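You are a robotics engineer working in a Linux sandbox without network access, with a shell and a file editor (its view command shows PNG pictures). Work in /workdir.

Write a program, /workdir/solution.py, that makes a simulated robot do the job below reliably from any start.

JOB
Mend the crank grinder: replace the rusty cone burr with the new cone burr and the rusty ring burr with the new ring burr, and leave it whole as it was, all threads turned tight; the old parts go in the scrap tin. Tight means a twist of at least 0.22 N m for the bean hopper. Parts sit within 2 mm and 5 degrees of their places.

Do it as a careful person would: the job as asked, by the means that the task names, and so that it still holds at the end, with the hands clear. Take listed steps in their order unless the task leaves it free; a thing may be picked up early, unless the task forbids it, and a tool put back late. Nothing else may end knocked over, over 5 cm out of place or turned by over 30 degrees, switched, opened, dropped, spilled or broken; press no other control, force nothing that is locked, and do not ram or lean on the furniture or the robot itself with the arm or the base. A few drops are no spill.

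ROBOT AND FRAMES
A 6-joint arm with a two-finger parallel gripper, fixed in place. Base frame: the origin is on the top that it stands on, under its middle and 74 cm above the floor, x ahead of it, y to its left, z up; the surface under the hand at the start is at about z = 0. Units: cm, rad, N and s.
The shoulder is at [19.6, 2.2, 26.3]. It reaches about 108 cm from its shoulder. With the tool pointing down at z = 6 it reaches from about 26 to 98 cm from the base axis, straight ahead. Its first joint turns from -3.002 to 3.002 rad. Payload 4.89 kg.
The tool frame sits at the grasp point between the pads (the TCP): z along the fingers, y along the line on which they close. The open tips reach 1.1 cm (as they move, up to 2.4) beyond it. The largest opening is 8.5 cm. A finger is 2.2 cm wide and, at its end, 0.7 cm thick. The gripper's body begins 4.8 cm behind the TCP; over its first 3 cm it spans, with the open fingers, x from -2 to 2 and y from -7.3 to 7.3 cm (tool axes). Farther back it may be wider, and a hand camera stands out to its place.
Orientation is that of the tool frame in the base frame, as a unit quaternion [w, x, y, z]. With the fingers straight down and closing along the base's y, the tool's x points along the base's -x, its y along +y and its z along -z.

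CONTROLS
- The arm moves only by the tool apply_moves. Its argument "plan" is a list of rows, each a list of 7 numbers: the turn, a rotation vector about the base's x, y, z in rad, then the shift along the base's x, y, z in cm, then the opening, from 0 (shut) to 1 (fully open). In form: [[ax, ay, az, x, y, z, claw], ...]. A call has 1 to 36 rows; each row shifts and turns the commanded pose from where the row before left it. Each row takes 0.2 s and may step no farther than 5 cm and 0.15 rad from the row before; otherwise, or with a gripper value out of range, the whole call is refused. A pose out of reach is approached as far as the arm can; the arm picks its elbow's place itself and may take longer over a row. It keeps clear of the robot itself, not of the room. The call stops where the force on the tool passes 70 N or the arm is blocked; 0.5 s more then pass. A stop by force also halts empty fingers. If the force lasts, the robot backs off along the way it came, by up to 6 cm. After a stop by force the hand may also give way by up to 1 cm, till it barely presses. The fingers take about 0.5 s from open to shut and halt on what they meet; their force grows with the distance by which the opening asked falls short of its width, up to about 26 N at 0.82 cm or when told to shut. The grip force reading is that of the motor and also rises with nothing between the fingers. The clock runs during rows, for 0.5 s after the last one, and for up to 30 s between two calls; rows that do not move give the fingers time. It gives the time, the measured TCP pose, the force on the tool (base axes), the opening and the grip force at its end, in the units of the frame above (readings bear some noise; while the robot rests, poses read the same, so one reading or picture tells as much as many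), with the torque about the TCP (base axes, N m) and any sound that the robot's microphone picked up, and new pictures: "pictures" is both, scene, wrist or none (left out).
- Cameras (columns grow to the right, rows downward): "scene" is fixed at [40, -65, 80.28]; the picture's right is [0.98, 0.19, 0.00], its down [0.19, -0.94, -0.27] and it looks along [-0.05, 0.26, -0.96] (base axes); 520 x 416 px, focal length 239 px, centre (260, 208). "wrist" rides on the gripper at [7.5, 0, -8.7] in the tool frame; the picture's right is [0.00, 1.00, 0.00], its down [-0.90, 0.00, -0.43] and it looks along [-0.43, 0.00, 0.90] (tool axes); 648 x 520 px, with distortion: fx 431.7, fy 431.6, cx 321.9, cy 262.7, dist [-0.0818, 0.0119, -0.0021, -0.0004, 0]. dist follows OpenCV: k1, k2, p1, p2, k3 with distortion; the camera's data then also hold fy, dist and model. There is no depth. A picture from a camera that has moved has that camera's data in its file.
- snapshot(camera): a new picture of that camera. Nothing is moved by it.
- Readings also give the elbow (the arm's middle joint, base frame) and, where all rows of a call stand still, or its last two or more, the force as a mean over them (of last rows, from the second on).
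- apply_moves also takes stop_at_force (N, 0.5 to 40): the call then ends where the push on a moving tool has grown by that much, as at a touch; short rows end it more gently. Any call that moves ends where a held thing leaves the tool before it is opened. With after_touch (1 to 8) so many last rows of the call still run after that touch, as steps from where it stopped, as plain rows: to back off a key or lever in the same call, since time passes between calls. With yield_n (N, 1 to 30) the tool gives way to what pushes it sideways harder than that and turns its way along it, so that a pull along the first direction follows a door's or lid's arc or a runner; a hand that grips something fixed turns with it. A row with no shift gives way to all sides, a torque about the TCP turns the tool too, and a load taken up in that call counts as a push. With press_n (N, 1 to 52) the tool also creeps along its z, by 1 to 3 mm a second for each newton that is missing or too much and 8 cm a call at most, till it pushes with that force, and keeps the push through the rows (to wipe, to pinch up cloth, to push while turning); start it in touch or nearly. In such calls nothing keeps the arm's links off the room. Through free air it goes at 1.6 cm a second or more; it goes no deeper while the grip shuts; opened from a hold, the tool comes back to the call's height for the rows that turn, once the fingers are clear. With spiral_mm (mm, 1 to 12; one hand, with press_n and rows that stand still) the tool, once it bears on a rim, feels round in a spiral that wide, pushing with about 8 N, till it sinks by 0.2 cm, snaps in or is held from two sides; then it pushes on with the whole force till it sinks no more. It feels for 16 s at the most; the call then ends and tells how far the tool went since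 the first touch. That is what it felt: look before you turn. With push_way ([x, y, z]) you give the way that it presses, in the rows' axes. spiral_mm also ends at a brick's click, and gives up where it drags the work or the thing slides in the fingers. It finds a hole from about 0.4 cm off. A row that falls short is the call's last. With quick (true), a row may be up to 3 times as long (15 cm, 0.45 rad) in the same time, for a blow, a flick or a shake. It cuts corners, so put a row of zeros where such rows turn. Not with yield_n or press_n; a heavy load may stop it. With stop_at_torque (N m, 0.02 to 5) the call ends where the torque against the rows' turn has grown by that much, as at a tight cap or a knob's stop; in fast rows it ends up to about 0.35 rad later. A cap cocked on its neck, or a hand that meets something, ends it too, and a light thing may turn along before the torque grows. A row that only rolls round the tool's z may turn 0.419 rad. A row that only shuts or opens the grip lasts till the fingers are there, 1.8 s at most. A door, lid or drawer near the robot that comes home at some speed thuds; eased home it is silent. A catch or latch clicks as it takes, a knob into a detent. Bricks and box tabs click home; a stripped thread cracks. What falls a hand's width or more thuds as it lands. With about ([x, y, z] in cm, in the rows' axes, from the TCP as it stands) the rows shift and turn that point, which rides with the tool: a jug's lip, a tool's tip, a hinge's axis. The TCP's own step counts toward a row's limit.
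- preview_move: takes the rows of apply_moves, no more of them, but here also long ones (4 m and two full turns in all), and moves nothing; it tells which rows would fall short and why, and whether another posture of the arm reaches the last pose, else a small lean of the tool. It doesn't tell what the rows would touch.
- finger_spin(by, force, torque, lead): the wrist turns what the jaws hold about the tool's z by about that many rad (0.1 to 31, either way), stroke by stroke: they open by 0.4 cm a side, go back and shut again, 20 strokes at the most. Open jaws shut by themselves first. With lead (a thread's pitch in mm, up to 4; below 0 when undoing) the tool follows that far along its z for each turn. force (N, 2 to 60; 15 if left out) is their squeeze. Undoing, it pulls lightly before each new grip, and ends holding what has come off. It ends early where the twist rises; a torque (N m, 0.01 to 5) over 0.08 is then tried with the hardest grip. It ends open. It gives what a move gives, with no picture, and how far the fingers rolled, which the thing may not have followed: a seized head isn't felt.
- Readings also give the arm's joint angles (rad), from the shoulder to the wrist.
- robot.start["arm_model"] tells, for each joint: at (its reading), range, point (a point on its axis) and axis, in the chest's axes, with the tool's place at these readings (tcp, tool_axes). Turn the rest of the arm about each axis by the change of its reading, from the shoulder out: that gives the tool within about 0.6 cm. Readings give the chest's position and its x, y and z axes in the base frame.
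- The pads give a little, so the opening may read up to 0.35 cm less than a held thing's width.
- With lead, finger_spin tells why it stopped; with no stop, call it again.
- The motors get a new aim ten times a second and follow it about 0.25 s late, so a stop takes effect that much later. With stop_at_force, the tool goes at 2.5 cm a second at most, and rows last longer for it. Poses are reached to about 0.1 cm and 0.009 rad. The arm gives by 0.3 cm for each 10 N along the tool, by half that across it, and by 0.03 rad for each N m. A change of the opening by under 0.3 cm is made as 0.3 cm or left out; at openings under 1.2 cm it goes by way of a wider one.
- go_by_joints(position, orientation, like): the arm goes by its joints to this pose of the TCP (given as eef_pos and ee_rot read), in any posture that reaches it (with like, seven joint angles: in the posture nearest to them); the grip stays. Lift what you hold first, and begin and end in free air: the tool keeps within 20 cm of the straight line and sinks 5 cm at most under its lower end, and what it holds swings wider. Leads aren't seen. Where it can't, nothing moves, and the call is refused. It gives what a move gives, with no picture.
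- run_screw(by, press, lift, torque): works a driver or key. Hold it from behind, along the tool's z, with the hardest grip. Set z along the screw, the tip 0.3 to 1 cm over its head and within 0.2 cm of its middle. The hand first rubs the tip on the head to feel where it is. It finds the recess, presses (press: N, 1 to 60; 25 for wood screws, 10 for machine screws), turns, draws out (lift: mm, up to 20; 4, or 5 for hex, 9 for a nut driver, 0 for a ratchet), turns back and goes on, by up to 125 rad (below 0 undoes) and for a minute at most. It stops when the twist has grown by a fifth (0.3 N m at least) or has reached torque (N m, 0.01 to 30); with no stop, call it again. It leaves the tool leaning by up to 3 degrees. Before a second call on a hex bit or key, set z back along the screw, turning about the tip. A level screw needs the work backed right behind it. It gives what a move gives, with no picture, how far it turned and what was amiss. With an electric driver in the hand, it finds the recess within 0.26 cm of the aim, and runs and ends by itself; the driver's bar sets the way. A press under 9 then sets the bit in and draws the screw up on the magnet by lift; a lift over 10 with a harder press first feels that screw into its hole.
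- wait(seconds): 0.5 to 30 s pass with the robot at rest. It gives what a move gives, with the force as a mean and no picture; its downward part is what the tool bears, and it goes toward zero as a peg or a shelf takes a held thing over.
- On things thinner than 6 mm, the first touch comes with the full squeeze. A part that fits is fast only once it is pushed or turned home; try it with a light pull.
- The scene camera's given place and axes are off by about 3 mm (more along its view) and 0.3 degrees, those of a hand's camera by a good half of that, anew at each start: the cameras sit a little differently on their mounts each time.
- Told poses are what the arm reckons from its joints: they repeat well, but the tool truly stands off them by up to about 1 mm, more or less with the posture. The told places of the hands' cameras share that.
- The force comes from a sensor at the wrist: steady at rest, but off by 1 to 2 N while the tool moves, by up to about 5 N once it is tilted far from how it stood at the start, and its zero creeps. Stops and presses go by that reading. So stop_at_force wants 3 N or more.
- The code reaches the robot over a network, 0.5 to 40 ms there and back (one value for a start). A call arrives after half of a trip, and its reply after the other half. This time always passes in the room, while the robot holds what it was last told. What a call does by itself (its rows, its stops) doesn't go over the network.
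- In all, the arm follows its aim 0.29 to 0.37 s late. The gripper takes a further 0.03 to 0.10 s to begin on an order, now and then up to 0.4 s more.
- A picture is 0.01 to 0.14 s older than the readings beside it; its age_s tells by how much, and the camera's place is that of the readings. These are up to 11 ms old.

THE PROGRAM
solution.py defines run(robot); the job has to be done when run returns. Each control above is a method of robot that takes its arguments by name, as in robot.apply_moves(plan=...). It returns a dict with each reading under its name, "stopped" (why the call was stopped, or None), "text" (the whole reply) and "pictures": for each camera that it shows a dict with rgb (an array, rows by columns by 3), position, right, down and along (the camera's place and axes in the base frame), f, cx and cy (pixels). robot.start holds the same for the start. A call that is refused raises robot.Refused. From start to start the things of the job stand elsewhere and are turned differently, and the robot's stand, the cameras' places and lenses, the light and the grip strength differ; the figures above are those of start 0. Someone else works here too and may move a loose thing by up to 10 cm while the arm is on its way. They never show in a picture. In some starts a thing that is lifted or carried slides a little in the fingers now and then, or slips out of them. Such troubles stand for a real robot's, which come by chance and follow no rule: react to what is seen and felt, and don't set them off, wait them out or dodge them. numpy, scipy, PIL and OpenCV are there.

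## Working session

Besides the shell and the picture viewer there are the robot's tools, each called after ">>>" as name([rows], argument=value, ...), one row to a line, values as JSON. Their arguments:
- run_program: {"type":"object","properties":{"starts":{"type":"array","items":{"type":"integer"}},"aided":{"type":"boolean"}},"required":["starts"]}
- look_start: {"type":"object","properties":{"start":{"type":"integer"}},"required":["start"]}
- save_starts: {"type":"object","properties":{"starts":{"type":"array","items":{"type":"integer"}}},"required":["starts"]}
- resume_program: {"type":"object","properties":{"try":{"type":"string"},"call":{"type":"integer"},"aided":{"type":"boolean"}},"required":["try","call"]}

Start 0 reads:
time: 0.0
eef_pos: [27.65, -48.78, 47.57]
ee_rot: [0.0, 0.0, 1.0, 0.0]
contact_force: [0.0, 0.1, -0.1]
ft_torque: [-0.02, 0.01, 0.0]
width: 8.53
grip_force: 0.1
joint angles: [-1.407, 0.061, 0.0, 1.433, 1.492, 1.571, -1.407]
elbow: [7.1, -2.41, 68.71]
chest position: [-0.02, 0.0, 26.31]
chest axes: [[1.0, 0.0, 0.0], [0.0, 1.0, 0.0], [0.0, 0.0, 1.0]]
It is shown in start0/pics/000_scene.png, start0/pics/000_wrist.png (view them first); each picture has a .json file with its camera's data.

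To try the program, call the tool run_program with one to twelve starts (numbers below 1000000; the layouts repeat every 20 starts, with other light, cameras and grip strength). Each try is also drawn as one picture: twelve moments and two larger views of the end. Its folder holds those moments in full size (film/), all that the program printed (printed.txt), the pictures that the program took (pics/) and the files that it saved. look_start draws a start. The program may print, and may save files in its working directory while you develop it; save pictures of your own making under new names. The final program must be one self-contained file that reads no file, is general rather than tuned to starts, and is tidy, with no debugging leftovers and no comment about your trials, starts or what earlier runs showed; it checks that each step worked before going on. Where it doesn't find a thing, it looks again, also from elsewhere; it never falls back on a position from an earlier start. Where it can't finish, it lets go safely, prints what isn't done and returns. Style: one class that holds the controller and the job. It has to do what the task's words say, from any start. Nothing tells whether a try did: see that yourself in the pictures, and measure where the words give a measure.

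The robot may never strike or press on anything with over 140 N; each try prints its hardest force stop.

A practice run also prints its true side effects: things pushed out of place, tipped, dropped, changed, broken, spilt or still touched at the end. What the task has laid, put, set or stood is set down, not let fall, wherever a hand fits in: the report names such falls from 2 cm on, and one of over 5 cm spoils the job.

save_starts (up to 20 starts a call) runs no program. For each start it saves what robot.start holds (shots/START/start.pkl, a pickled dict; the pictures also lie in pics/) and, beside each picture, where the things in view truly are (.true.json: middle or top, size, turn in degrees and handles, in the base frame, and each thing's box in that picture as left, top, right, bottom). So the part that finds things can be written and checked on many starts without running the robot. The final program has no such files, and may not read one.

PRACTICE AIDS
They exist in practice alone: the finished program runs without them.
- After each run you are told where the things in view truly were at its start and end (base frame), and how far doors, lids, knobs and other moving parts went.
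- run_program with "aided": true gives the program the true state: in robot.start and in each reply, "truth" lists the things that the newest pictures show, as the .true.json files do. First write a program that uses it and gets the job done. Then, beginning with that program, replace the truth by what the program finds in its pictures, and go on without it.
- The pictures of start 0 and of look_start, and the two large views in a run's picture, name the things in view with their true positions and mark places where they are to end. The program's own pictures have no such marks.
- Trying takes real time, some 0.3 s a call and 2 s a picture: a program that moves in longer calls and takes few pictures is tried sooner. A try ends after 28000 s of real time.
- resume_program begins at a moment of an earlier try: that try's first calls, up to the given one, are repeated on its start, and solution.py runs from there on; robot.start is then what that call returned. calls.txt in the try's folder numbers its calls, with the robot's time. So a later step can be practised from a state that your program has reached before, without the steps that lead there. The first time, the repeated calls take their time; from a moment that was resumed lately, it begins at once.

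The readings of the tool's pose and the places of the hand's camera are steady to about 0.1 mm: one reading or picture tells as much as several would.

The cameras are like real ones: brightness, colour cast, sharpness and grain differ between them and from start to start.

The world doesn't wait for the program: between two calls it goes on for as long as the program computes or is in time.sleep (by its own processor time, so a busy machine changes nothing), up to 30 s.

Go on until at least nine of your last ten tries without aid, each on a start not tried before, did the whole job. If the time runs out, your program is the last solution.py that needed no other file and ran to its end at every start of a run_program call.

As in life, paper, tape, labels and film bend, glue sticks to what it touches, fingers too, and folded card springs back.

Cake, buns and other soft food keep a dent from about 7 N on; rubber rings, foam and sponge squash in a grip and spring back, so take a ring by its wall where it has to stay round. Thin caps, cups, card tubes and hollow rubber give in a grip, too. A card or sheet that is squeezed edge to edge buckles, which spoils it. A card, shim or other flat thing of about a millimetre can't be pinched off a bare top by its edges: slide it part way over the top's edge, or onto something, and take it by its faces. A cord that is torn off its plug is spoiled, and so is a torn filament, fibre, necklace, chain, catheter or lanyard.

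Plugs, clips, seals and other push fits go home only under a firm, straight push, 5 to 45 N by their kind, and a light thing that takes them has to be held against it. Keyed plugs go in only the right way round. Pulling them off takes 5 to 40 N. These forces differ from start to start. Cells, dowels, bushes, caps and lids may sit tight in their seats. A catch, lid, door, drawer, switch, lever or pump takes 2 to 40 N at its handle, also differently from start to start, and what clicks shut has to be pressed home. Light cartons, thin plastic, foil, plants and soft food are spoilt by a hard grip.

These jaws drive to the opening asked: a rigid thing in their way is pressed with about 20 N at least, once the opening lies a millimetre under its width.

```bash
cd /workdir; ls -laR . | head -50; cat start0/pics/*.json; nproc; python3 --version
```

```text
.:
total 16
drwxr-xr-x  4 agent agent 4096 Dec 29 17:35 .
drwxr-xr-x 22 root  root  4096 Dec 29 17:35 ..
drwxr-xr-x  2 agent agent 4096 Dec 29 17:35 pics
drwxr-xr-x  3 agent agent 4096 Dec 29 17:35 start0

./pics:
total 8
drwxr-xr-x 2 agent agent 4096 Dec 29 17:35 .
drwxr-xr-x 4 agent agent 4096 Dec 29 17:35 ..

./start0:
total 12
drwxr-xr-x 3 agent agent 4096 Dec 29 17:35 .
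drwxr-xr-x 4 agent agent 4096 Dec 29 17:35 ..
drwxr-xr-x 2 agent agent 4096 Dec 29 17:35 pics

./start0/pics:
total 824
drwxr-xr-x 2 agent agent   4096 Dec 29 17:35 .
drwxr-xr-x 3 agent agent   4096 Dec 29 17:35 ..
-rw-r--r-- 1 agent agent    192 Jan  1  1970 000_scene.json
-rw-r--r-- 1 agent agent 339399 Jan  1  1970 000_scene.png
-rw-r--r-- 1 agent agent    272 Jan  1  1970 000_wrist.json
-rw-r--r-- 1 agent agent 487378 Jan  1  1970 000_wrist.png
{"position": [40.0, -65.0, 80.28], "right": [0.981, 0.1943, 0.0], "down": [0.1871, -0.9446, -0.2698], "along": [-0.0524, 0.2646, -0.9629], "f": 238.8, "cx": 260.0, "cy": 208.0, "age_s": 0.093}{"position": [20.14, -48.83, 56.37], "right": [-0.0005, 1.0, 0.0009], "down": [0.9026, 0.0001, 0.4305], "along": [0.4305, 0.001, -0.9026], "f": 431.7, "cx": 321.9, "cy": 262.7, "fy": 431.6, "dist": [-0.0818, 0.0119, -0.0021, -0.0004, 0], "model": "radial", "age_s": 0.104}2
Python 3.13.15
```

View /workdir/start0/pics/000_scene.png

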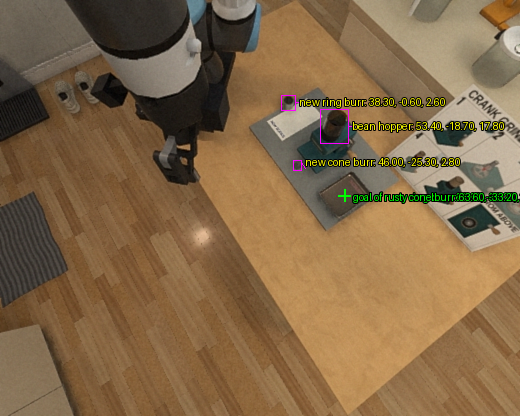

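View /workdir/start0/pics/000_wrist.png

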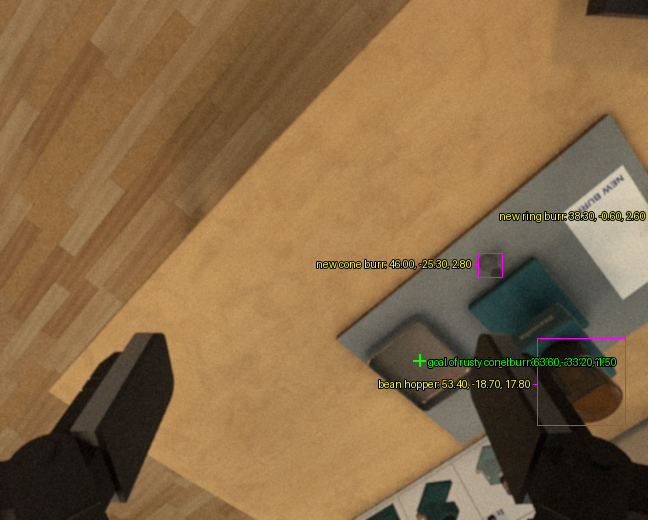

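>>> save_starts(starts=[0,1,2,3,4,5,6,7,8,9,10,11,12,13,14,15,16,17,18,19])

```text
shots/0: start.pkl, pics/000_scene.true.json, pics/000_wrist.true.json
shots/1: start.pkl, pics/000_scene.true.json, pics/000_wrist.true.json
shots/2: start.pkl, pics/000_scene.true.json, pics/000_wrist.true.json
shots/3: start.pkl, pics/000_scene.true.json, pics/000_wrist.true.json
shots/4: start.pkl, pics/000_scene.true.json, pics/000_wrist.true.json
shots/5: start.pkl, pics/000_scene.true.json, pics/000_wrist.true.json
shots/6: start.pkl, pics/000_scene.true.json, pics/000_wrist.true.json
shots/7: start.pkl, pics/000_scene.true.json, pics/000_wrist.true.json
shots/8: start.pkl, pics/000_scene.true.json, pics/000_wrist.true.json
shots/9: start.pkl, pics/000_scene.true.json, pics/000_wrist.true.json
shots/10: start.pkl, pics/000_scene.true.json, pics/000_wrist.true.json
shots/11: start.pkl, pics/000_scene.true.json, pics/000_wrist.true.json
shots/12: start.pkl, pics/000_scene.true.json, pics/000_wrist.true.json
shots/13: start.pkl, pics/000_scene.true.json, pics/000_wrist.true.json
shots/14: start.pkl, pics/000_scene.true.json, pics/000_wrist.true.json
shots/15: start.pkl, pics/000_scene.true.json, pics/000_wrist.true.json
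shots/16: start.pkl, pics/000_scene.true.json, pics/000_wrist.true.json
shots/17: start.pkl, pics/000_scene.true.json, pics/000_wrist.true.json
shots/18: start.pkl, pics/000_scene.true.json, pics/000_wrist.true.json
shots/19: start.pkl, pics/000_scene.true.json, pics/000_wrist.true.json
```

>>> look_start(start=1)

```text
time: 0.0
eef_pos: [44.66, 0.72, 47.21]
ee_rot: [-0.001, 0.0, 1.0, 0.0]
contact_force: [0.2, 0.1, -0.1]
ft_torque: [-0.02, 0.02, -0.01]
width: 8.51
grip_force: 0.1
joint angles: [-0.335, -0.302, 0.0, 1.756, 1.454, 1.571, -0.335]
elbow: [-5.7, 4.8, 66.9]
chest position: [0.01, 0.0, 26.31]
chest axes: [[1.0, -0.0002, 0.0], [0.0002, 1.0, 0.0], [0.0, 0.0, 1.0]]
pictures: runs/002_start1/pics/000_scene.png, runs/002_start1/pics/000_wrist.png
```

```bash
cd /workdir; cat shots/0/pics/*.true.json; echo; python3 -c "
import pickle
d=pickle.load(open('shots/0/start.pkl','rb'))
for k,v in d.items():
    if k=='pictures':
        for c,p in v.items(): print(c,{a:(b if a!='rgb' else b.shape) for a,b in p.items()})
    else: print(k,v)
"; ls shots/0 shots/0/pics
```

```text
{"time_s": 0.0, "things": [{"name": "new cone burr", "centre": [46.0, -25.3, 2.8], "size": [2.8, 2.8, 3.4], "yaw": 102.0, "tilt": 0, "foot_top_z": [1.1, 4.5], "box": [293, 160, 301, 170]}, {"name": "new ring burr", "centre": [38.3, -0.6, 2.6], "size": [5.1, 4.3, 3.0], "yaw": -154.0, "tilt": 0, "foot_top_z": [1.1, 4.1], "box": [281, 95, 295, 110]}, {"name": "bean hopper", "centre": [53.4, -18.7, 17.8], "size": [5.9, 5.9, 8.0], "yaw": -45.0, "tilt": 0, "foot_top_z": [13.8, 21.8], "box": [320, 109, 348, 143]}, {"name": "scrap tin", "top": [63.6, -33.2, 1.5], "size": [10.4, 14.4], "yaw": -45.0}]}{"time_s": 0.0, "things": [{"name": "new cone burr", "centre": [46.0, -25.3, 2.8], "size": [2.8, 2.8,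 3.4], "yaw": 102.0, "tilt": 0, "foot_top_z": [1.1, 4.5], "box": [478, 253, 502, 277]}, {"name": "new ring burr", "centre": [38.3, -0.6, 2.6], "size": [5.1, 4.3, 3.0], "yaw": -154.0, "tilt": 0, "foot_top_z": [1.1, 4.1], "box": [652, 201, 662, 228]}, {"name": "bean hopper", "centre": [53.4, -18.7, 17.8], "size": [5.9, 5.9, 8.0], "yaw": -45.0, "tilt": 0, "foot_top_z": [13.8, 21.8], "box": [537, 338, 625, 425]}, {"name": "scrap tin", "top": [63.6, -33.2, 1.5], "size": [10.4, 14.4], "yaw": -45.0}]}
stopped None
text time: 0.0
eef_pos: [27.65, -48.78, 47.57]
ee_rot: [0.0, 0.0, 1.0, 0.0]
contact_force: [0.0, 0.1, -0.1]
ft_torque: [-0.02, 0.01, 0.0]
width: 8.53
grip_force: 0.1
joint angles: [-1.407, 0.061, 0.0, 1.433, 1.492, 1.571, -1.407]
elbow: [7.1, -2.41, 68.71]
chest position: [-0.02, 0.0, 26.31]
chest axes: [[1.0, 0.0, 0.0], [0.0, 1.0, 0.0], [0.0, 0.0, 1.0]]
time 0.0
eef_pos [27.65, -48.78, 47.57]
ee_rot [0.0, 0.0, 1.0, 0.0]
contact_force [0.0, 0.1, -0.1]
ft_torque [-0.02, 0.01, 0.0]
width 8.53
grip_force 0.1
joint angles [-1.407, 0.061, 0.0, 1.433, 1.492, 1.571, -1.407]
elbow [7.1, -2.41, 68.71]
chest position [-0.02, 0.0, 26.31]
chest axes [[1.0, 0.0, 0.0], [0.0, 1.0, 0.0], [0.0, 0.0, 1.0]]
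scene {'position': array([ 40.  , -65.  ,  80.28]), 'right': array([0.981 , 0.1943, 0.    ]), 'down': array([ 0.1871, -0.9446, -0.2698]), 'along': array([-0.0524,  0.2646, -0.9629]), 'f': 238.8, 'cx': 260.0, 'cy': 208.0, 'age_s': 0.093, 'rgb': (416, 520, 3)}
wrist {'position': array([ 20.14, -48.83,  56.37]), 'right': array([-5.e-04,  1.e+00,  9.e-04]), 'down': array([9.026e-01, 1.000e-04, 4.305e-01]), 'along': array([ 0.4305,  0.001 , -0.9026]), 'f': 431.7, 'cx': 321.9, 'cy': 262.7, 'fy': 431.6, 'dist': array([-0.0818,  0.0119, -0.0021, -0.0004,  0.    ]), 'model': 'radial', 'age_s': 0.104, 'rgb': (520, 648, 3)}
arm_model {'at': [-1.40726, 0.06074, 0.0, 1.43239, 1.49278, 1.57045, -1.40708], 'range': [[-2.96706, 2.96706], [-1.65806, 1.95477], [0.0, 0.0], [0.03491, 2.86234], [-1.15192, 4.76475], [-2.96706, 2.96706], [-3.05433, 3.05433]], 'point': [[6.0, 0.0, 0.0], [19.62, 2.25, 0.0], [19.62, 2.25, 0.0], [7.11, -2.43, 42.43], [13.47, -40.99, 45.47], [26.01, -38.92, 45.47], [27.64, -48.78, 35.47]], 'axis': [[0.0, 0.0, 1.0], [0.9867, 0.1629, 0.0], [0.0, 0.0, 0.0], [0.9867, 0.1629, 0.0], [-0.9867, -0.1629, 0.0], [-0.1629, 0.9867, 0.0003], [0.0003, 0.0003, -1.0]], 'slides': [False, False, False, False, False, False, False], 'tcp': [27.64, -48.78, 21.26], 'tool_axes': [[-1.0, 0.0002, -0.0003], [0.0002, 1.0, 0.0003], [0.0003, 0.0003, -1.0]]}
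shots/0:
pics
start.pkl

shots/0/pics:
000_scene.json
000_scene.png
000_scene.true.json
000_wrist.json
000_wrist.png
000_wrist.true.json
```

View /workdir/runs/002_start1/pics/000_scene.png

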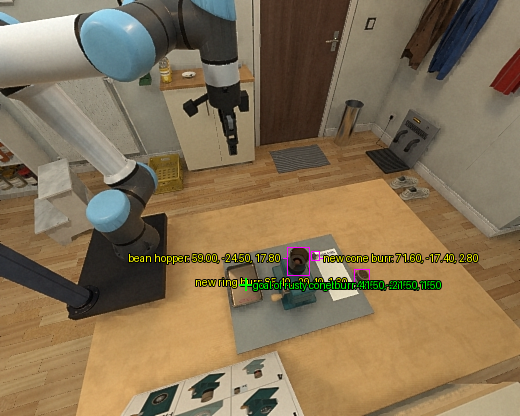

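View /workdir/runs/002_start1/pics/000_wrist.png

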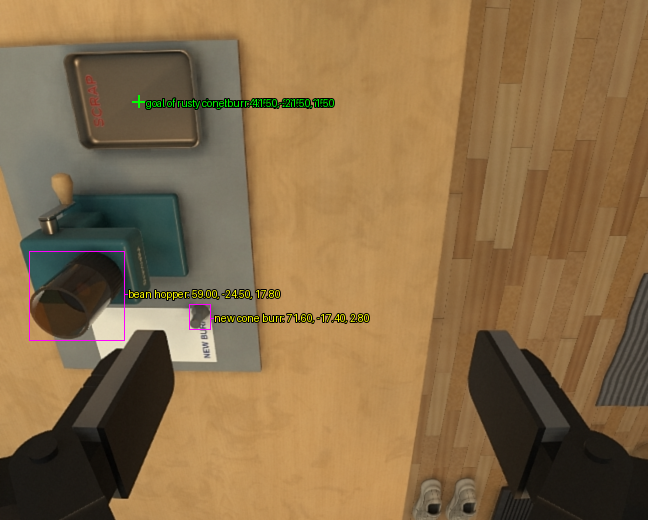

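```bash
cd /workdir; mkdir -p view; cat > montage.py <<'E'
import sys, cv2, numpy as np
def montage(files, out, cols=4, scale=1.0, labels=None):
    ims=[cv2.imread(f) if isinstance(f,str) else f for f in files]
    ims=[cv2.resize(i,None,fx=scale,fy=scale,interpolation=cv2.INTER_CUBIC if scale>1 else cv2.INTER_AREA) for i in ims]
    h=max(i.shape[0] for i in ims); w=max(i.shape[1] for i in ims)
    rows=(len(ims)+cols-1)//cols
    M=np.zeros((rows*h,cols*w,3),np.uint8)
    for k,i in enumerate(ims):
        i=i.copy()
        cv2.putText(i,str(labels[k] if labels else k),(4,18),0,0.6,(0,255,255),2)
        M[k//cols*h:k//cols*h+i.shape[0],k%cols*w:k%cols*w+i.shape[1]]=i
    cv2.imwrite(out,M)
E
python3 -c "
from montage import *
import json,pickle
montage([f'shots/{i}/pics/000_scene.png' for i in range(20)],'view/scenes.png',5,0.75)
montage([f'shots/{i}/pics/000_wrist.png' for i in range(20)],'view/wrists.png',5,0.6)
for i in range(20):
    d=pickle.load(open(f'shots/{i}/start.pkl','rb'))
    T={}
    for c in ('scene','wrist'):
        for t in json.load(open(f'shots/{i}/pics/000_{c}.true.json'))['things']: T[t['name']]=t
    print(i,d['eef_pos'],d['ee_rot'],np.round(d['pictures']['scene']['position']),d['pictures']['scene']['f'],d['pictures']['wrist']['f'],d['pictures']['wrist']['rgb'].shape)
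    for n,t in T.items(): print('    ',n,t.get('centre',t.get('top')),t['size'],t['yaw'],t.get('foot_top_z'))
"
```

```text
0 [27.65, -48.78, 47.57] [0.0, 0.0, 1.0, 0.0] [ 40. -65.  80.] 238.8 431.7 (520, 648, 3)
     new cone burr [46.0, -25.3, 2.8] [2.8, 2.8, 3.4] 102.0 [1.1, 4.5]
     new ring burr [38.3, -0.6, 2.6] [5.1, 4.3, 3.0] -154.0 [1.1, 4.1]
     bean hopper [53.4, -18.7, 17.8] [5.9, 5.9, 8.0] -45.0 [13.8, 21.8]
     scrap tin [63.6, -33.2, 1.5] [10.4, 14.4] -45.0 None
1 [44.66, 0.72, 47.21] [-0.001, 0.0, 1.0, 0.0] [ 40. -50.  80.] 211.9 431.7 (520, 648, 3)
     new cone burr [71.6, -17.4, 2.8] [2.8, 2.8, 3.4] 154.0 [1.1, 4.5]
     new ring burr [85.4, -29.4, 1.6] [5.1, 4.3, 3.0] -4.0 [0.0, 3.2]
     bean hopper [59.0, -24.5, 17.8] [5.9, 5.9, 8.0] 180.0 [13.8, 21.8]
     scrap tin [41.5, -21.5, 1.5] [10.4, 14.4] 180.0 None
2 [43.11, -43.16, 43.28] [0.0, 0.0, 1.0, 0.0] [ 40. -65.  80.] 250.6 431.7 (520, 648, 3)
     new cone burr [24.4, -43.3, 2.8] [2.8, 2.8, 3.4] 45.0 [1.1, 4.5]
     new ring burr [40.7, -39.9, 2.6] [5.1, 4.3, 3.0] 111.0 [1.1, 4.1]
     bean hopper [29.5, -56.0, 17.8] [5.9, 5.9, 8.0] -90.0 [13.8, 21.8]
     rusty cone burr [29.5, -56.0, 15.3] [2.8, 2.8, 3.4] -90.0 [13.6, 17.0]
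     rusty ring burr [29.5, -56.0, 15.1] [5.1, 4.3, 3.0] -90.0 [13.6, 16.6]
     scrap tin [26.5, -73.5, 1.5] [10.4, 14.4] -90.0 None
     crank grinder [31.0, -56.0, 8.3] [12.0, 16.0, 14.3] -90.0 [1.1, 15.4]Traceback (most recent call last):
  File "<string>", line 12, in <module>
    for n,t in T.items(): print('    ',n,t.get('centre',t.get('top')),t['size'],t['yaw'],t.get('foot_top_z'))
                                                                      ~^^^^^^^^
KeyError: 'size'
```

View /workdir/view/scenes.png

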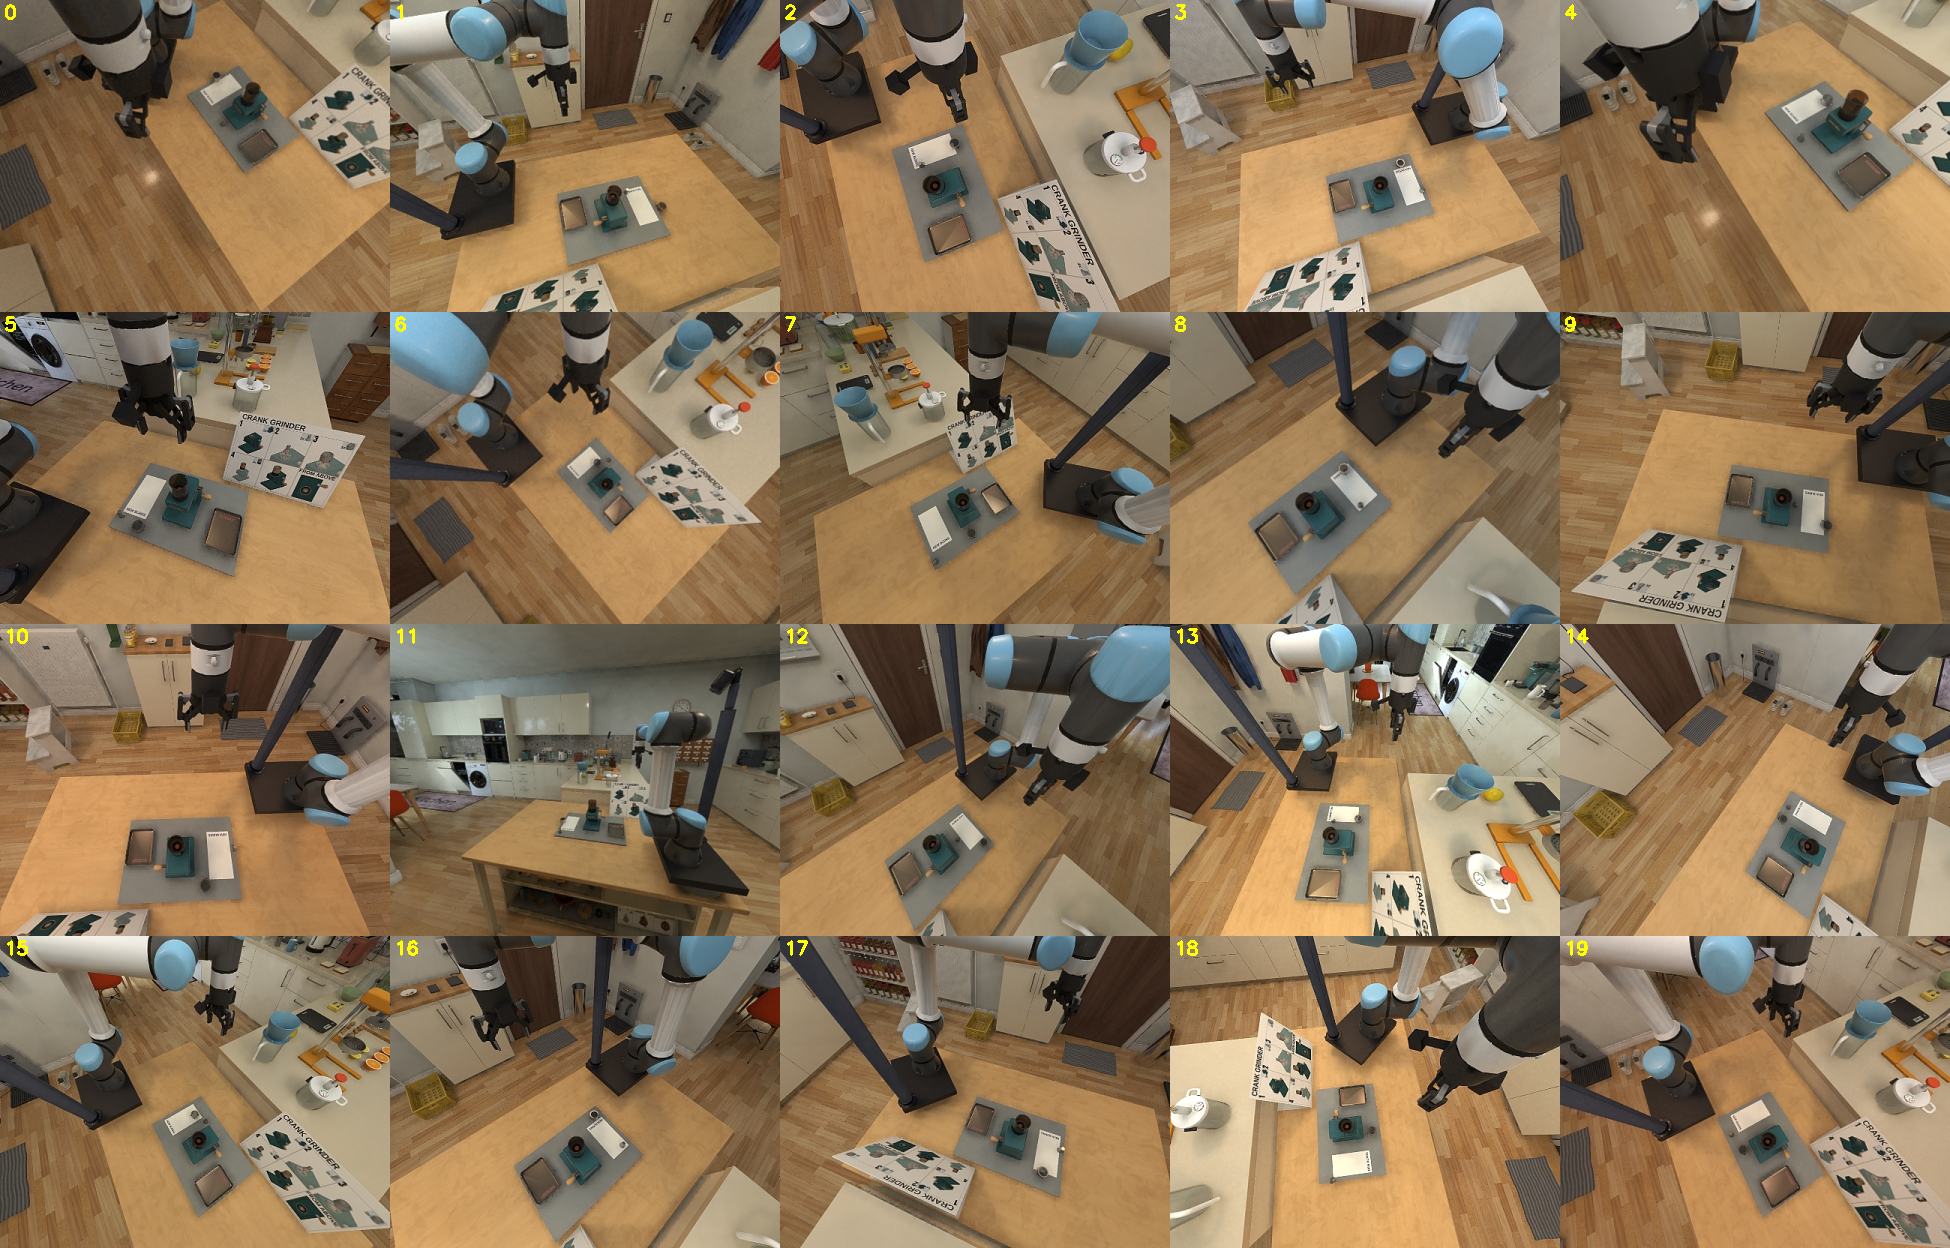

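```bash
cd /workdir; python3 -c "
import json,pickle,numpy as np
for i in range(20):
    d=pickle.load(open(f'shots/{i}/start.pkl','rb'))
    T={}
    for c in ('scene','wrist'):
        for t in json.load(open(f'shots/{i}/pics/000_{c}.true.json'))['things']: T[t['name']]=t
    print(i,d['eef_pos'],d['ee_rot'],np.round(d['pictures']['scene']['position']),d['pictures']['scene']['f'],d['pictures']['wrist']['f'],d['pictures']['wrist']['rgb'].shape)
    for n,t in T.items(): print('    ',n,*[v for k,v in t.items() if k not in('name','box')])
print(open('shots/2/pics/000_scene.true.json').read())
"
```

```text
0 [27.65, -48.78, 47.57] [0.0, 0.0, 1.0, 0.0] [ 40. -65.  80.] 238.8 431.7 (520, 648, 3)
     new cone burr [46.0, -25.3, 2.8] [2.8, 2.8, 3.4] 102.0 0 [1.1, 4.5]
     new ring burr [38.3, -0.6, 2.6] [5.1, 4.3, 3.0] -154.0 0 [1.1, 4.1]
     bean hopper [53.4, -18.7, 17.8] [5.9, 5.9, 8.0] -45.0 0 [13.8, 21.8]
     scrap tin [63.6, -33.2, 1.5] [10.4, 14.4] -45.0
1 [44.66, 0.72, 47.21] [-0.001, 0.0, 1.0, 0.0] [ 40. -50.  80.] 211.9 431.7 (520, 648, 3)
     new cone burr [71.6, -17.4, 2.8] [2.8, 2.8, 3.4] 154.0 0 [1.1, 4.5]
     new ring burr [85.4, -29.4, 1.6] [5.1, 4.3, 3.0] -4.0 4 [0.0, 3.2]
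     bean hopper [59.0, -24.5, 17.8] [5.9, 5.9, 8.0] 180.0 0 [13.8, 21.8]
     scrap tin [41.5, -21.5, 1.5] [10.4, 14.4] 180.0
2 [43.11, -43.16, 43.28] [0.0, 0.0, 1.0, 0.0] [ 40. -65.  80.] 250.6 431.7 (520, 648, 3)
     new cone burr [24.4, -43.3, 2.8] [2.8, 2.8, 3.4] 45.0 0 [1.1, 4.5]
     new ring burr [40.7, -39.9, 2.6] [5.1, 4.3, 3.0] 111.0 0 [1.1, 4.1]
     bean hopper [29.5, -56.0, 17.8] [5.9, 5.9, 8.0] -90.0 0 [13.8, 21.8]
     rusty cone burr [29.5, -56.0, 15.3] [2.8, 2.8, 3.4] -90.0 0 [13.6, 17.0]
     rusty ring burr [29.5, -56.0, 15.1] [5.1, 4.3, 3.0] -90.0 0 [13.6, 16.6]
     scrap tin [26.5, -73.5, 1.5] [10.4, 14.4] -90.0
     crank grinder [31.0, -56.0, 8.3] [12.0, 16.0, 14.3] -90.0 0 [1.1, 15.4]
     grinder crank [35.3, -63.1, 8.1] [[35.3, -64.4, 6.7]] turns [0.0, -1.0, 0.0] [35.3, -60.2, 11.1] 0.0 [0.0, 360.0]
3 [-10.34, -76.91, 37.35] [0.0, 0.0, 1.0, 0.0] [ 40. -65.  80.] 202.8 431.7 (520, 648, 3)
     new cone burr [35.5, -33.7, 2.8] [2.8, 2.8, 3.4] 176.0 0 [1.1, 4.5]
     new ring burr [18.7, -39.7, 2.6] [5.1, 4.3, 3.0] -26.0 0 [1.1, 4.1]
     bean hopper [29.5, -56.0, 17.8] [5.9, 5.9, 8.0] -90.0 0 [13.8, 21.8]
     rusty cone burr [29.5, -56.0, 15.3] [2.8, 2.8, 3.4] -90.0 0 [13.6, 17.0]
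     rusty ring burr [29.5, -56.0, 15.1] [5.1, 4.3, 3.0] -90.0 0 [13.6, 16.6]
     scrap tin [26.5, -73.5, 1.5] [10.4, 14.4] -90.0
4 [28.54, -50.33, 40.48] [0.0, 0.0, 1.0, 0.0] [ 40. -65.  64.] 257.4 431.7 (520, 648, 3)
     new cone burr [48.5, -23.1, 2.8] [2.8, 2.8, 3.4] -85.0 0 [1.1, 4.5]
     new ring burr [56.9, -2.7, 2.6] [5.1, 4.3, 3.0] 167.0 0 [1.1, 4.1]
     bean hopper [60.5, -18.8, 17.8] [5.9, 5.9, 8.0] -45.0 0 [13.8, 21.8]
     scrap tin [70.7, -33.2, 1.5] [10.4, 14.4] -45.0
5 [29.45, -48.67, 39.85] [0.001, 0.0, 1.0, 0.001] [  5. -65.  64.] 223.2 431.7 (520, 648, 3)
     new cone burr [19.5, -29.6, 2.8] [2.8, 2.8, 3.4] -136.0 0 [1.1, 4.5]
     new ring burr [17.4, -38.6, 2.6] [5.1, 4.3, 3.0] 102.0 0 [1.1, 4.1]
     bean hopper [29.5, -51.0, 17.8] [5.9, 5.9, 8.0] -90.0 0 [13.8, 21.8]
     rusty cone burr [29.5, -51.0, 15.3] [2.8, 2.8, 3.4] -90.0 0 [13.6, 17.0]
     rusty ring burr [29.5, -51.0, 15.1] [5.1, 4.3, 3.0] -90.0 0 [13.6, 16.6]
     scrap tin [26.5, -68.5, 2.2] [11.0, 15.0, 2.2] -90.0 0 [1.1, 3.3]
     crank grinder [31.0, -51.0, 8.3] [12.0, 16.0, 14.3] -90.0 0 [1.1, 15.4]
     grinder crank [35.3, -58.1, 8.1] [[35.3, -59.4, 6.7]] turns [0.0, -1.0, 0.0] [35.3, -55.2, 11.1] 0.0 [0.0, 360.0]
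     grinder repair board [30.5, -51.0, 0.6] [48.0, 33.0, 1.1] -90.0 0 [0.0, 1.1]
6 [38.49, -31.42, 45.57] [0.0, 0.0, 1.0, 0.0] [ 22. -50.  80.] 174.3 431.7 (520, 648, 3)
     new cone burr [42.9, -48.2, 2.8] [2.8, 2.8, 3.4] 64.0 0 [1.1, 4.5]
     new ring burr [36.2, -44.7, 2.6] [5.1, 4.3, 3.0] 70.0 0 [1.1, 4.1]
     bean hopper [29.5, -56.0, 17.8] [5.9, 5.9, 8.0] -90.0 0 [13.8, 21.8]
     rusty cone burr [29.5, -56.0, 15.3] [2.8, 2.8, 3.4] -90.0 0 [13.6, 17.0]
     rusty ring burr [29.5, -56.0, 15.1] [5.1, 4.3, 3.0] -90.0 0 [13.6, 16.6]
     scrap tin [26.5, -73.5, 1.5] [10.4, 14.4] -90.0
7 [6.22, -55.68, 46.85] [0.0, 0.0, 1.0, 0.0] [ 40. -50.  80.] 196.6 431.7 (520, 648, 3)
     new cone burr [49.0, -65.8, 2.8] [2.8, 2.8, 3.4] 95.0 0 [1.1, 4.5]
     new ring burr [34.0, -53.1, 2.6] [5.1, 4.3, 3.0] 49.0 0 [1.1, 4.1]
     bean hopper [24.4, -59.0, 17.8] [5.9, 5.9, 8.0] 135.0 0 [13.8, 21.8]
     rusty cone burr [24.4, -59.0, 15.3] [2.8, 2.8, 3.4] 135.0 0 [13.6, 17.0]
     rusty ring burr [24.4, -59.0, 15.1] [5.1, 4.3, 3.0] 135.0 0 [13.6, 16.6]
     scrap tin [14.2, -44.5, 1.5] [10.4, 14.4] 135.0
     grinder crank [15.3, -58.1, 8.1] [[14.4, -57.2, 6.7]] turns [-0.71, 0.71, 0.0] [17.3, -60.2, 11.1] 0.0 [0.0, 360.0]
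     crank grinder [23.3, -60.1, 8.3] [12.0, 16.0, 14.3] 135.0 0 [1.1, 15.4]
8 [38.1, -21.05, 43.02] [0.0, 0.001, 1.0, 0.0] [ 40. -50.  80.] 257.6 431.7 (520, 648, 3)
     new cone burr [28.6, -42.0, 2.8] [2.8, 2.8, 3.4] 161.0 0 [1.1, 4.5]
     new ring burr [12.6, -37.3, 2.6] [5.1, 4.3, 3.0] 157.0 0 [1.1, 4.1]
     bean hopper [19.5, -56.0, 17.8] [5.9, 5.9, 8.0] -90.0 0 [13.8, 21.8]
     rusty cone burr [19.5, -56.0, 15.3] [2.8, 2.8, 3.4] -90.0 0 [13.6, 17.0]
     rusty ring burr [19.5, -56.0, 15.1] [5.1, 4.3, 3.0] -90.0 0 [13.6, 16.6]
     scrap tin [16.5, -73.5, 1.5] [10.4, 14.4] -90.0
9 [10.12, -49.18, 42.51] [-0.001, -0.001, 1.0, -0.001] [ 40. -65.  80.] 223.8 431.7 (520, 648, 3)
     new cone burr [28.9, -47.2, 2.8] [2.8, 2.8, 3.4] -97.0 0 [1.1, 4.5]
     new ring burr [35.7, -33.7, 2.6] [5.1, 4.3, 3.0] -143.0 0 [1.1, 4.1]
     bean hopper [29.5, -56.0, 17.8] [5.9, 5.9, 8.0] -90.0 0 [13.8, 21.8]
     rusty cone burr [29.5, -56.0, 15.3] [2.8, 2.8, 3.4] -90.0 0 [13.6, 17.0]
     rusty ring burr [29.5, -56.0, 15.1] [5.1, 4.3, 3.0] -90.0 0 [13.6, 16.6]
     scrap tin [26.5, -73.5, 1.5] [10.4, 14.4] -90.0
     crank grinder [31.0, -56.0, 8.3] [12.0, 16.0, 14.3] -90.0 0 [1.1, 15.4]
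     grinder crank [35.3, -63.1, 8.1] [[35.3, -64.4, 6.7]] turns [0.0, -1.0, 0.0] [35.3, -60.2, 11.1] 0.0 [0.0, 360.0]
10 [4.92, -45.81, 49.23] [0.0, 0.0, 1.0, 0.0] [ 40. -50.  80.] 222.4 431.7 (520, 648, 3)
     new cone burr [28.5, -32.4, 2.8] [2.8, 2.8, 3.4] 119.0 0 [1.1, 4.5]
     new ring burr [41.9, -46.0, 2.6] [5.1, 4.3, 3.0] -16.0 0 [1.1, 4.1]
     bean hopper [29.5, -56.0, 17.8] [5.9, 5.9, 8.0] -90.0 0 [13.8, 21.8]
     rusty cone burr [29.5, -56.0, 15.3] [2.8, 2.8, 3.4] -90.0 0 [13.6, 17.0]
     rusty ring burr [29.5, -56.0, 15.1] [5.1, 4.3, 3.0] -90.0 0 [13.6, 16.6]
     scrap tin [26.5, -73.5, 1.5] [10.4, 14.4] -90.0
11 [22.31, -51.4, 44.11] [0.0, 0.0, 1.0, 0.001] [40. 65. 64.] 194.2 431.7 (520, 648, 3)
     new ring burr [77.3, -30.3, 2.6] [5.1, 4.3, 3.0] 9.0 0 [1.1, 4.1]
     bean hopper [54.0, -29.5, 17.8] [5.9, 5.9, 8.0] -180.0 0 [13.8, 21.8]
     scrap tin [36.5, -26.5, 1.5] [10.4, 14.4] -180.0
     grinder leaflet [20.8, -58.9, 13.3] [42.0, 19.3, 26.5] 180.0 0 [0.0, 26.5]
     vacuum jar lid [41.6, -85.9, 27.1] [[33.4, -86.0, 26.9]] turns [0.0, 1.0, 0.0] [48.8, -86.0, 26.7] 0.0 [0.0, 100.0]
12 [37.8, -23.96, 48.71] [0.001, 0.0, 1.0, -0.001] [ 40. -50.  80.] 174.8 431.7 (520, 648, 3)
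     new cone burr [21.4, -45.9, 2.8] [2.8, 2.8, 3.4] -129.0 0 [1.1, 4.5]
     new ring burr [32.5, -36.3, 2.6] [5.1, 4.3, 3.0] -36.0 0 [1.1, 4.1]
     bean hopper [19.5, -56.0, 17.8] [5.9, 5.9, 8.0] -90.0 0 [13.8, 21.8]
     rusty cone burr [19.5, -56.0, 15.3] [2.8, 2.8, 3.4] -90.0 0 [13.6, 17.0]
     rusty ring burr [19.5, -56.0, 15.1] [5.1, 4.3, 3.0] -90.0 0 [13.6, 16.6]
     scrap tin [16.5, -73.5, 1.5] [10.4, 14.4] -90.0
13 [49.76, -17.62, 49.47] [-0.001, 0.0, 1.0, 0.0] [ 40. -65.  80.] 174.3 431.7 (520, 648, 3)
     new cone burr [20.2, -38.8, 2.8] [2.8, 2.8, 3.4] -19.0 0 [1.1, 4.5]
     new ring burr [35.2, -37.4, 2.6] [5.1, 4.3, 3.0] -13.0 0 [1.1, 4.1]
     bean hopper [24.5, -51.0, 17.8] [5.9, 5.9, 8.0] -90.0 0 [13.8, 21.8]
     rusty cone burr [24.5, -51.0, 15.3] [2.8, 2.8, 3.4] -90.0 0 [13.6, 17.0]
     rusty ring burr [24.5, -51.0, 15.1] [5.1, 4.3, 3.0] -90.0 0 [13.6, 16.6]
     scrap tin [21.5, -68.5, 1.5] [10.4, 14.4] -90.0
14 [34.5, 25.91, 45.42] [-0.001, 0.0, 1.0, 0.001] [40. 65. 80.] 188.6 431.7 (520, 648, 3)
     new cone burr [32.8, 41.6, 2.8] [2.8, 2.8, 3.4] -90.0 0 [1.1, 4.5]
     new ring burr [32.6, 49.1, 2.6] [5.1, 4.3, 3.0] 27.0 0 [1.1, 4.1]
     bean hopper [20.5, 56.0, 17.8] [5.9, 5.9, 8.0] 90.0 0 [13.8, 21.8]
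     rusty cone burr [20.5, 56.0, 15.3] [2.8, 2.8, 3.4] 90.0 0 [13.6, 17.0]
     rusty ring burr [20.5, 56.0, 15.1] [5.1, 4.3, 3.0] 90.0 0 [13.6, 16.6]
     scrap tin [23.5, 73.5, 1.5] [10.4, 14.4] 90.0
15 [56.04, -26.73, 43.01] [0.0, 0.0, 1.0, 0.0] [ 22. -65.  80.] 194.7 431.7 (520, 648, 3)
     new cone burr [40.2, -47.0, 2.8] [2.8, 2.8, 3.4] 73.0 0 [1.1, 4.5]
     new ring burr [37.0, -40.8, 2.6] [5.1, 4.3, 3.0] 152.0 0 [1.1, 4.1]
     bean hopper [29.5, -56.0, 17.8] [5.9, 5.9, 8.0] -90.0 0 [13.8, 21.8]
     rusty cone burr [29.5, -56.0, 15.3] [2.8, 2.8, 3.4] -90.0 0 [13.6, 17.0]
     rusty ring burr [29.5, -56.0, 15.1] [5.1, 4.3, 3.0] -90.0 0 [13.6, 16.6]
     scrap tin [26.5, -73.5, 1.5] [10.4, 14.4] -90.0
16 [-4.05, -55.86, 48.73] [0.0, 0.0, 1.0, 0.0] [ 40. -65.  80.] 224.7 431.7 (520, 648, 3)
     new cone burr [33.2, -36.4, 2.8] [2.8, 2.8, 3.4] -101.0 0 [1.1, 4.5]
     new ring burr [13.6, -37.0, 2.6] [5.1, 4.3, 3.0] 135.0 0 [1.1, 4.1]
     bean hopper [24.5, -56.0, 17.8] [5.9, 5.9, 8.0] -90.0 0 [13.8, 21.8]
     rusty cone burr [24.5, -56.0, 15.3] [2.8, 2.8, 3.4] -90.0 0 [13.6, 17.0]
     rusty ring burr [24.5, -56.0, 15.1] [5.1, 4.3, 3.0] -90.0 0 [13.6, 16.6]
     scrap tin [21.5, -73.5, 1.5] [10.4, 14.4] -90.0
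17 [58.42, -24.16, 41.66] [0.0, -0.001, 1.0, 0.0] [  5. -65.  80.] 218.2 431.7 (520, 648, 3)
     new cone burr [48.4, -66.5, 2.8] [2.8, 2.8, 3.4] 136.0 0 [1.1, 4.5]
     new ring burr [34.7, -70.4, 2.6] [5.1, 4.3, 3.0] -27.0 0 [1.1, 4.1]
     bean hopper [31.5, -52.0, 17.8] [5.9, 5.9, 8.0] 135.0 0 [13.8, 21.8]
     rusty ring burr [31.5, -52.0, 15.1] [5.1, 4.3, 3.0] 135.0 0 [13.6, 16.6]
     scrap tin [21.2, -37.5, 1.5] [10.4, 14.4] 135.0
18 [45.74, -32.36, 49.68] [0.0, 0.0, 1.0, 0.0] [ 40. -50.  80.] 194.0 431.7 (520, 648, 3)
     new cone burr [40.3, -75.8, 2.8] [2.8, 2.8, 3.4] 5.0 0 [1.1, 4.5]
     new ring burr [41.0, -46.0, 2.6] [5.1, 4.3, 3.0] -109.0 0 [1.1, 4.1]
     bean hopper [31.5, -52.0, 17.8] [5.9, 5.9, 8.0] 135.0 0 [13.8, 21.8]
     rusty cone burr [31.5, -52.0, 15.3] [2.8, 2.8, 3.4] 135.0 0 [13.6, 17.0]
     rusty ring burr [31.5, -52.0, 15.1] [5.1, 4.3, 3.0] 135.0 0 [13.6, 16.6]
     scrap tin [21.2, -37.5, 1.5] [10.4, 14.4] 135.0
19 [49.17, -17.34, 42.92] [0.0, 0.001, 1.0, -0.002] [ 22. -50.  80.] 203.2 431.7 (520, 648, 3)
     new cone burr [17.2, -33.4, 2.8] [2.8, 2.8, 3.4] 90.0 0 [1.1, 4.5]
     new ring burr [19.1, -42.5, 2.6] [5.1, 4.3, 3.0] 79.0 0 [1.1, 4.1]
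     bean hopper [29.5, -46.0, 17.8] [5.9, 5.9, 8.0] -90.0 0 [13.8, 21.8]
     rusty cone burr [29.5, -46.0, 15.3] [2.8, 2.8, 3.4] -90.0 0 [13.6, 17.0]
     rusty ring burr [29.5, -46.0, 15.1] [5.1, 4.3, 3.0] -90.0 0 [13.6, 16.6]
     scrap tin [26.5, -63.5, 1.5] [10.4, 14.4] -90.0
{"time_s": 0.0, "things": [{"name": "new cone burr", "centre": [24.4, -43.3, 2.8], "size": [2.8, 2.8, 3.4], "yaw": 45.0, "tilt": 0, "foot_top_z": [1.1, 4.5], "box": [184, 215, 194, 224]}, {"name": "new ring burr", "centre": [40.7, -39.9, 2.6], "size": [5.1, 4.3, 3.0], "yaw": 111.0, "tilt": 0, "foot_top_z": [1.1, 4.1], "box": [226, 184, 240, 199]}, {"name": "bean hopper", "centre": [29.5, -56.0, 17.8], "size": [5.9, 5.9, 8.0], "yaw": -90.0, "tilt": 0, "foot_top_z": [13.8, 21.8], "box": [190, 234, 221, 260]}, {"name": "rusty cone burr", "centre": [29.5, -56.0, 15.3], "size": [2.8, 2.8, 3.4], "yaw": -90.0, "tilt": 0, "foot_top_z": [13.6, 17.0], "box": [204, 243, 214, 254]}, {"name": "rusty ring burr", "centre": [29.5, -56.0, 15.1], "size": [5.1, 4.3, 3.0], "yaw": -90.0, "tilt": 0, "foot_top_z": [13.6, 16.6], "box": [201, 241, 211, 255]}, {"name": "scrap tin", "top": [26.5, -73.5, 1.5], "size": [10.4, 14.4], "yaw": -90.0}, {"name": "crank grinder", "centre": [31.0, -56.0, 8.3], "size": [12.0, 16.0, 14.3], "yaw": -90.0, "tilt": 0, "foot_top_z": [1.1, 15.4], "box": [191, 223, 252, 277]}, {"name": "grinder crank", "centre": [35.3, -63.1, 8.1], "handles": [[35.3, -64.4, 6.7]], "moves": "turns", "axis": [0.0, -1.0, 0.0], "pivot": [35.3, -60.2, 11.1], "now": 0.0, "shut_open": [0.0, 360.0], "box": [234, 255, 248, 276]}]}
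```

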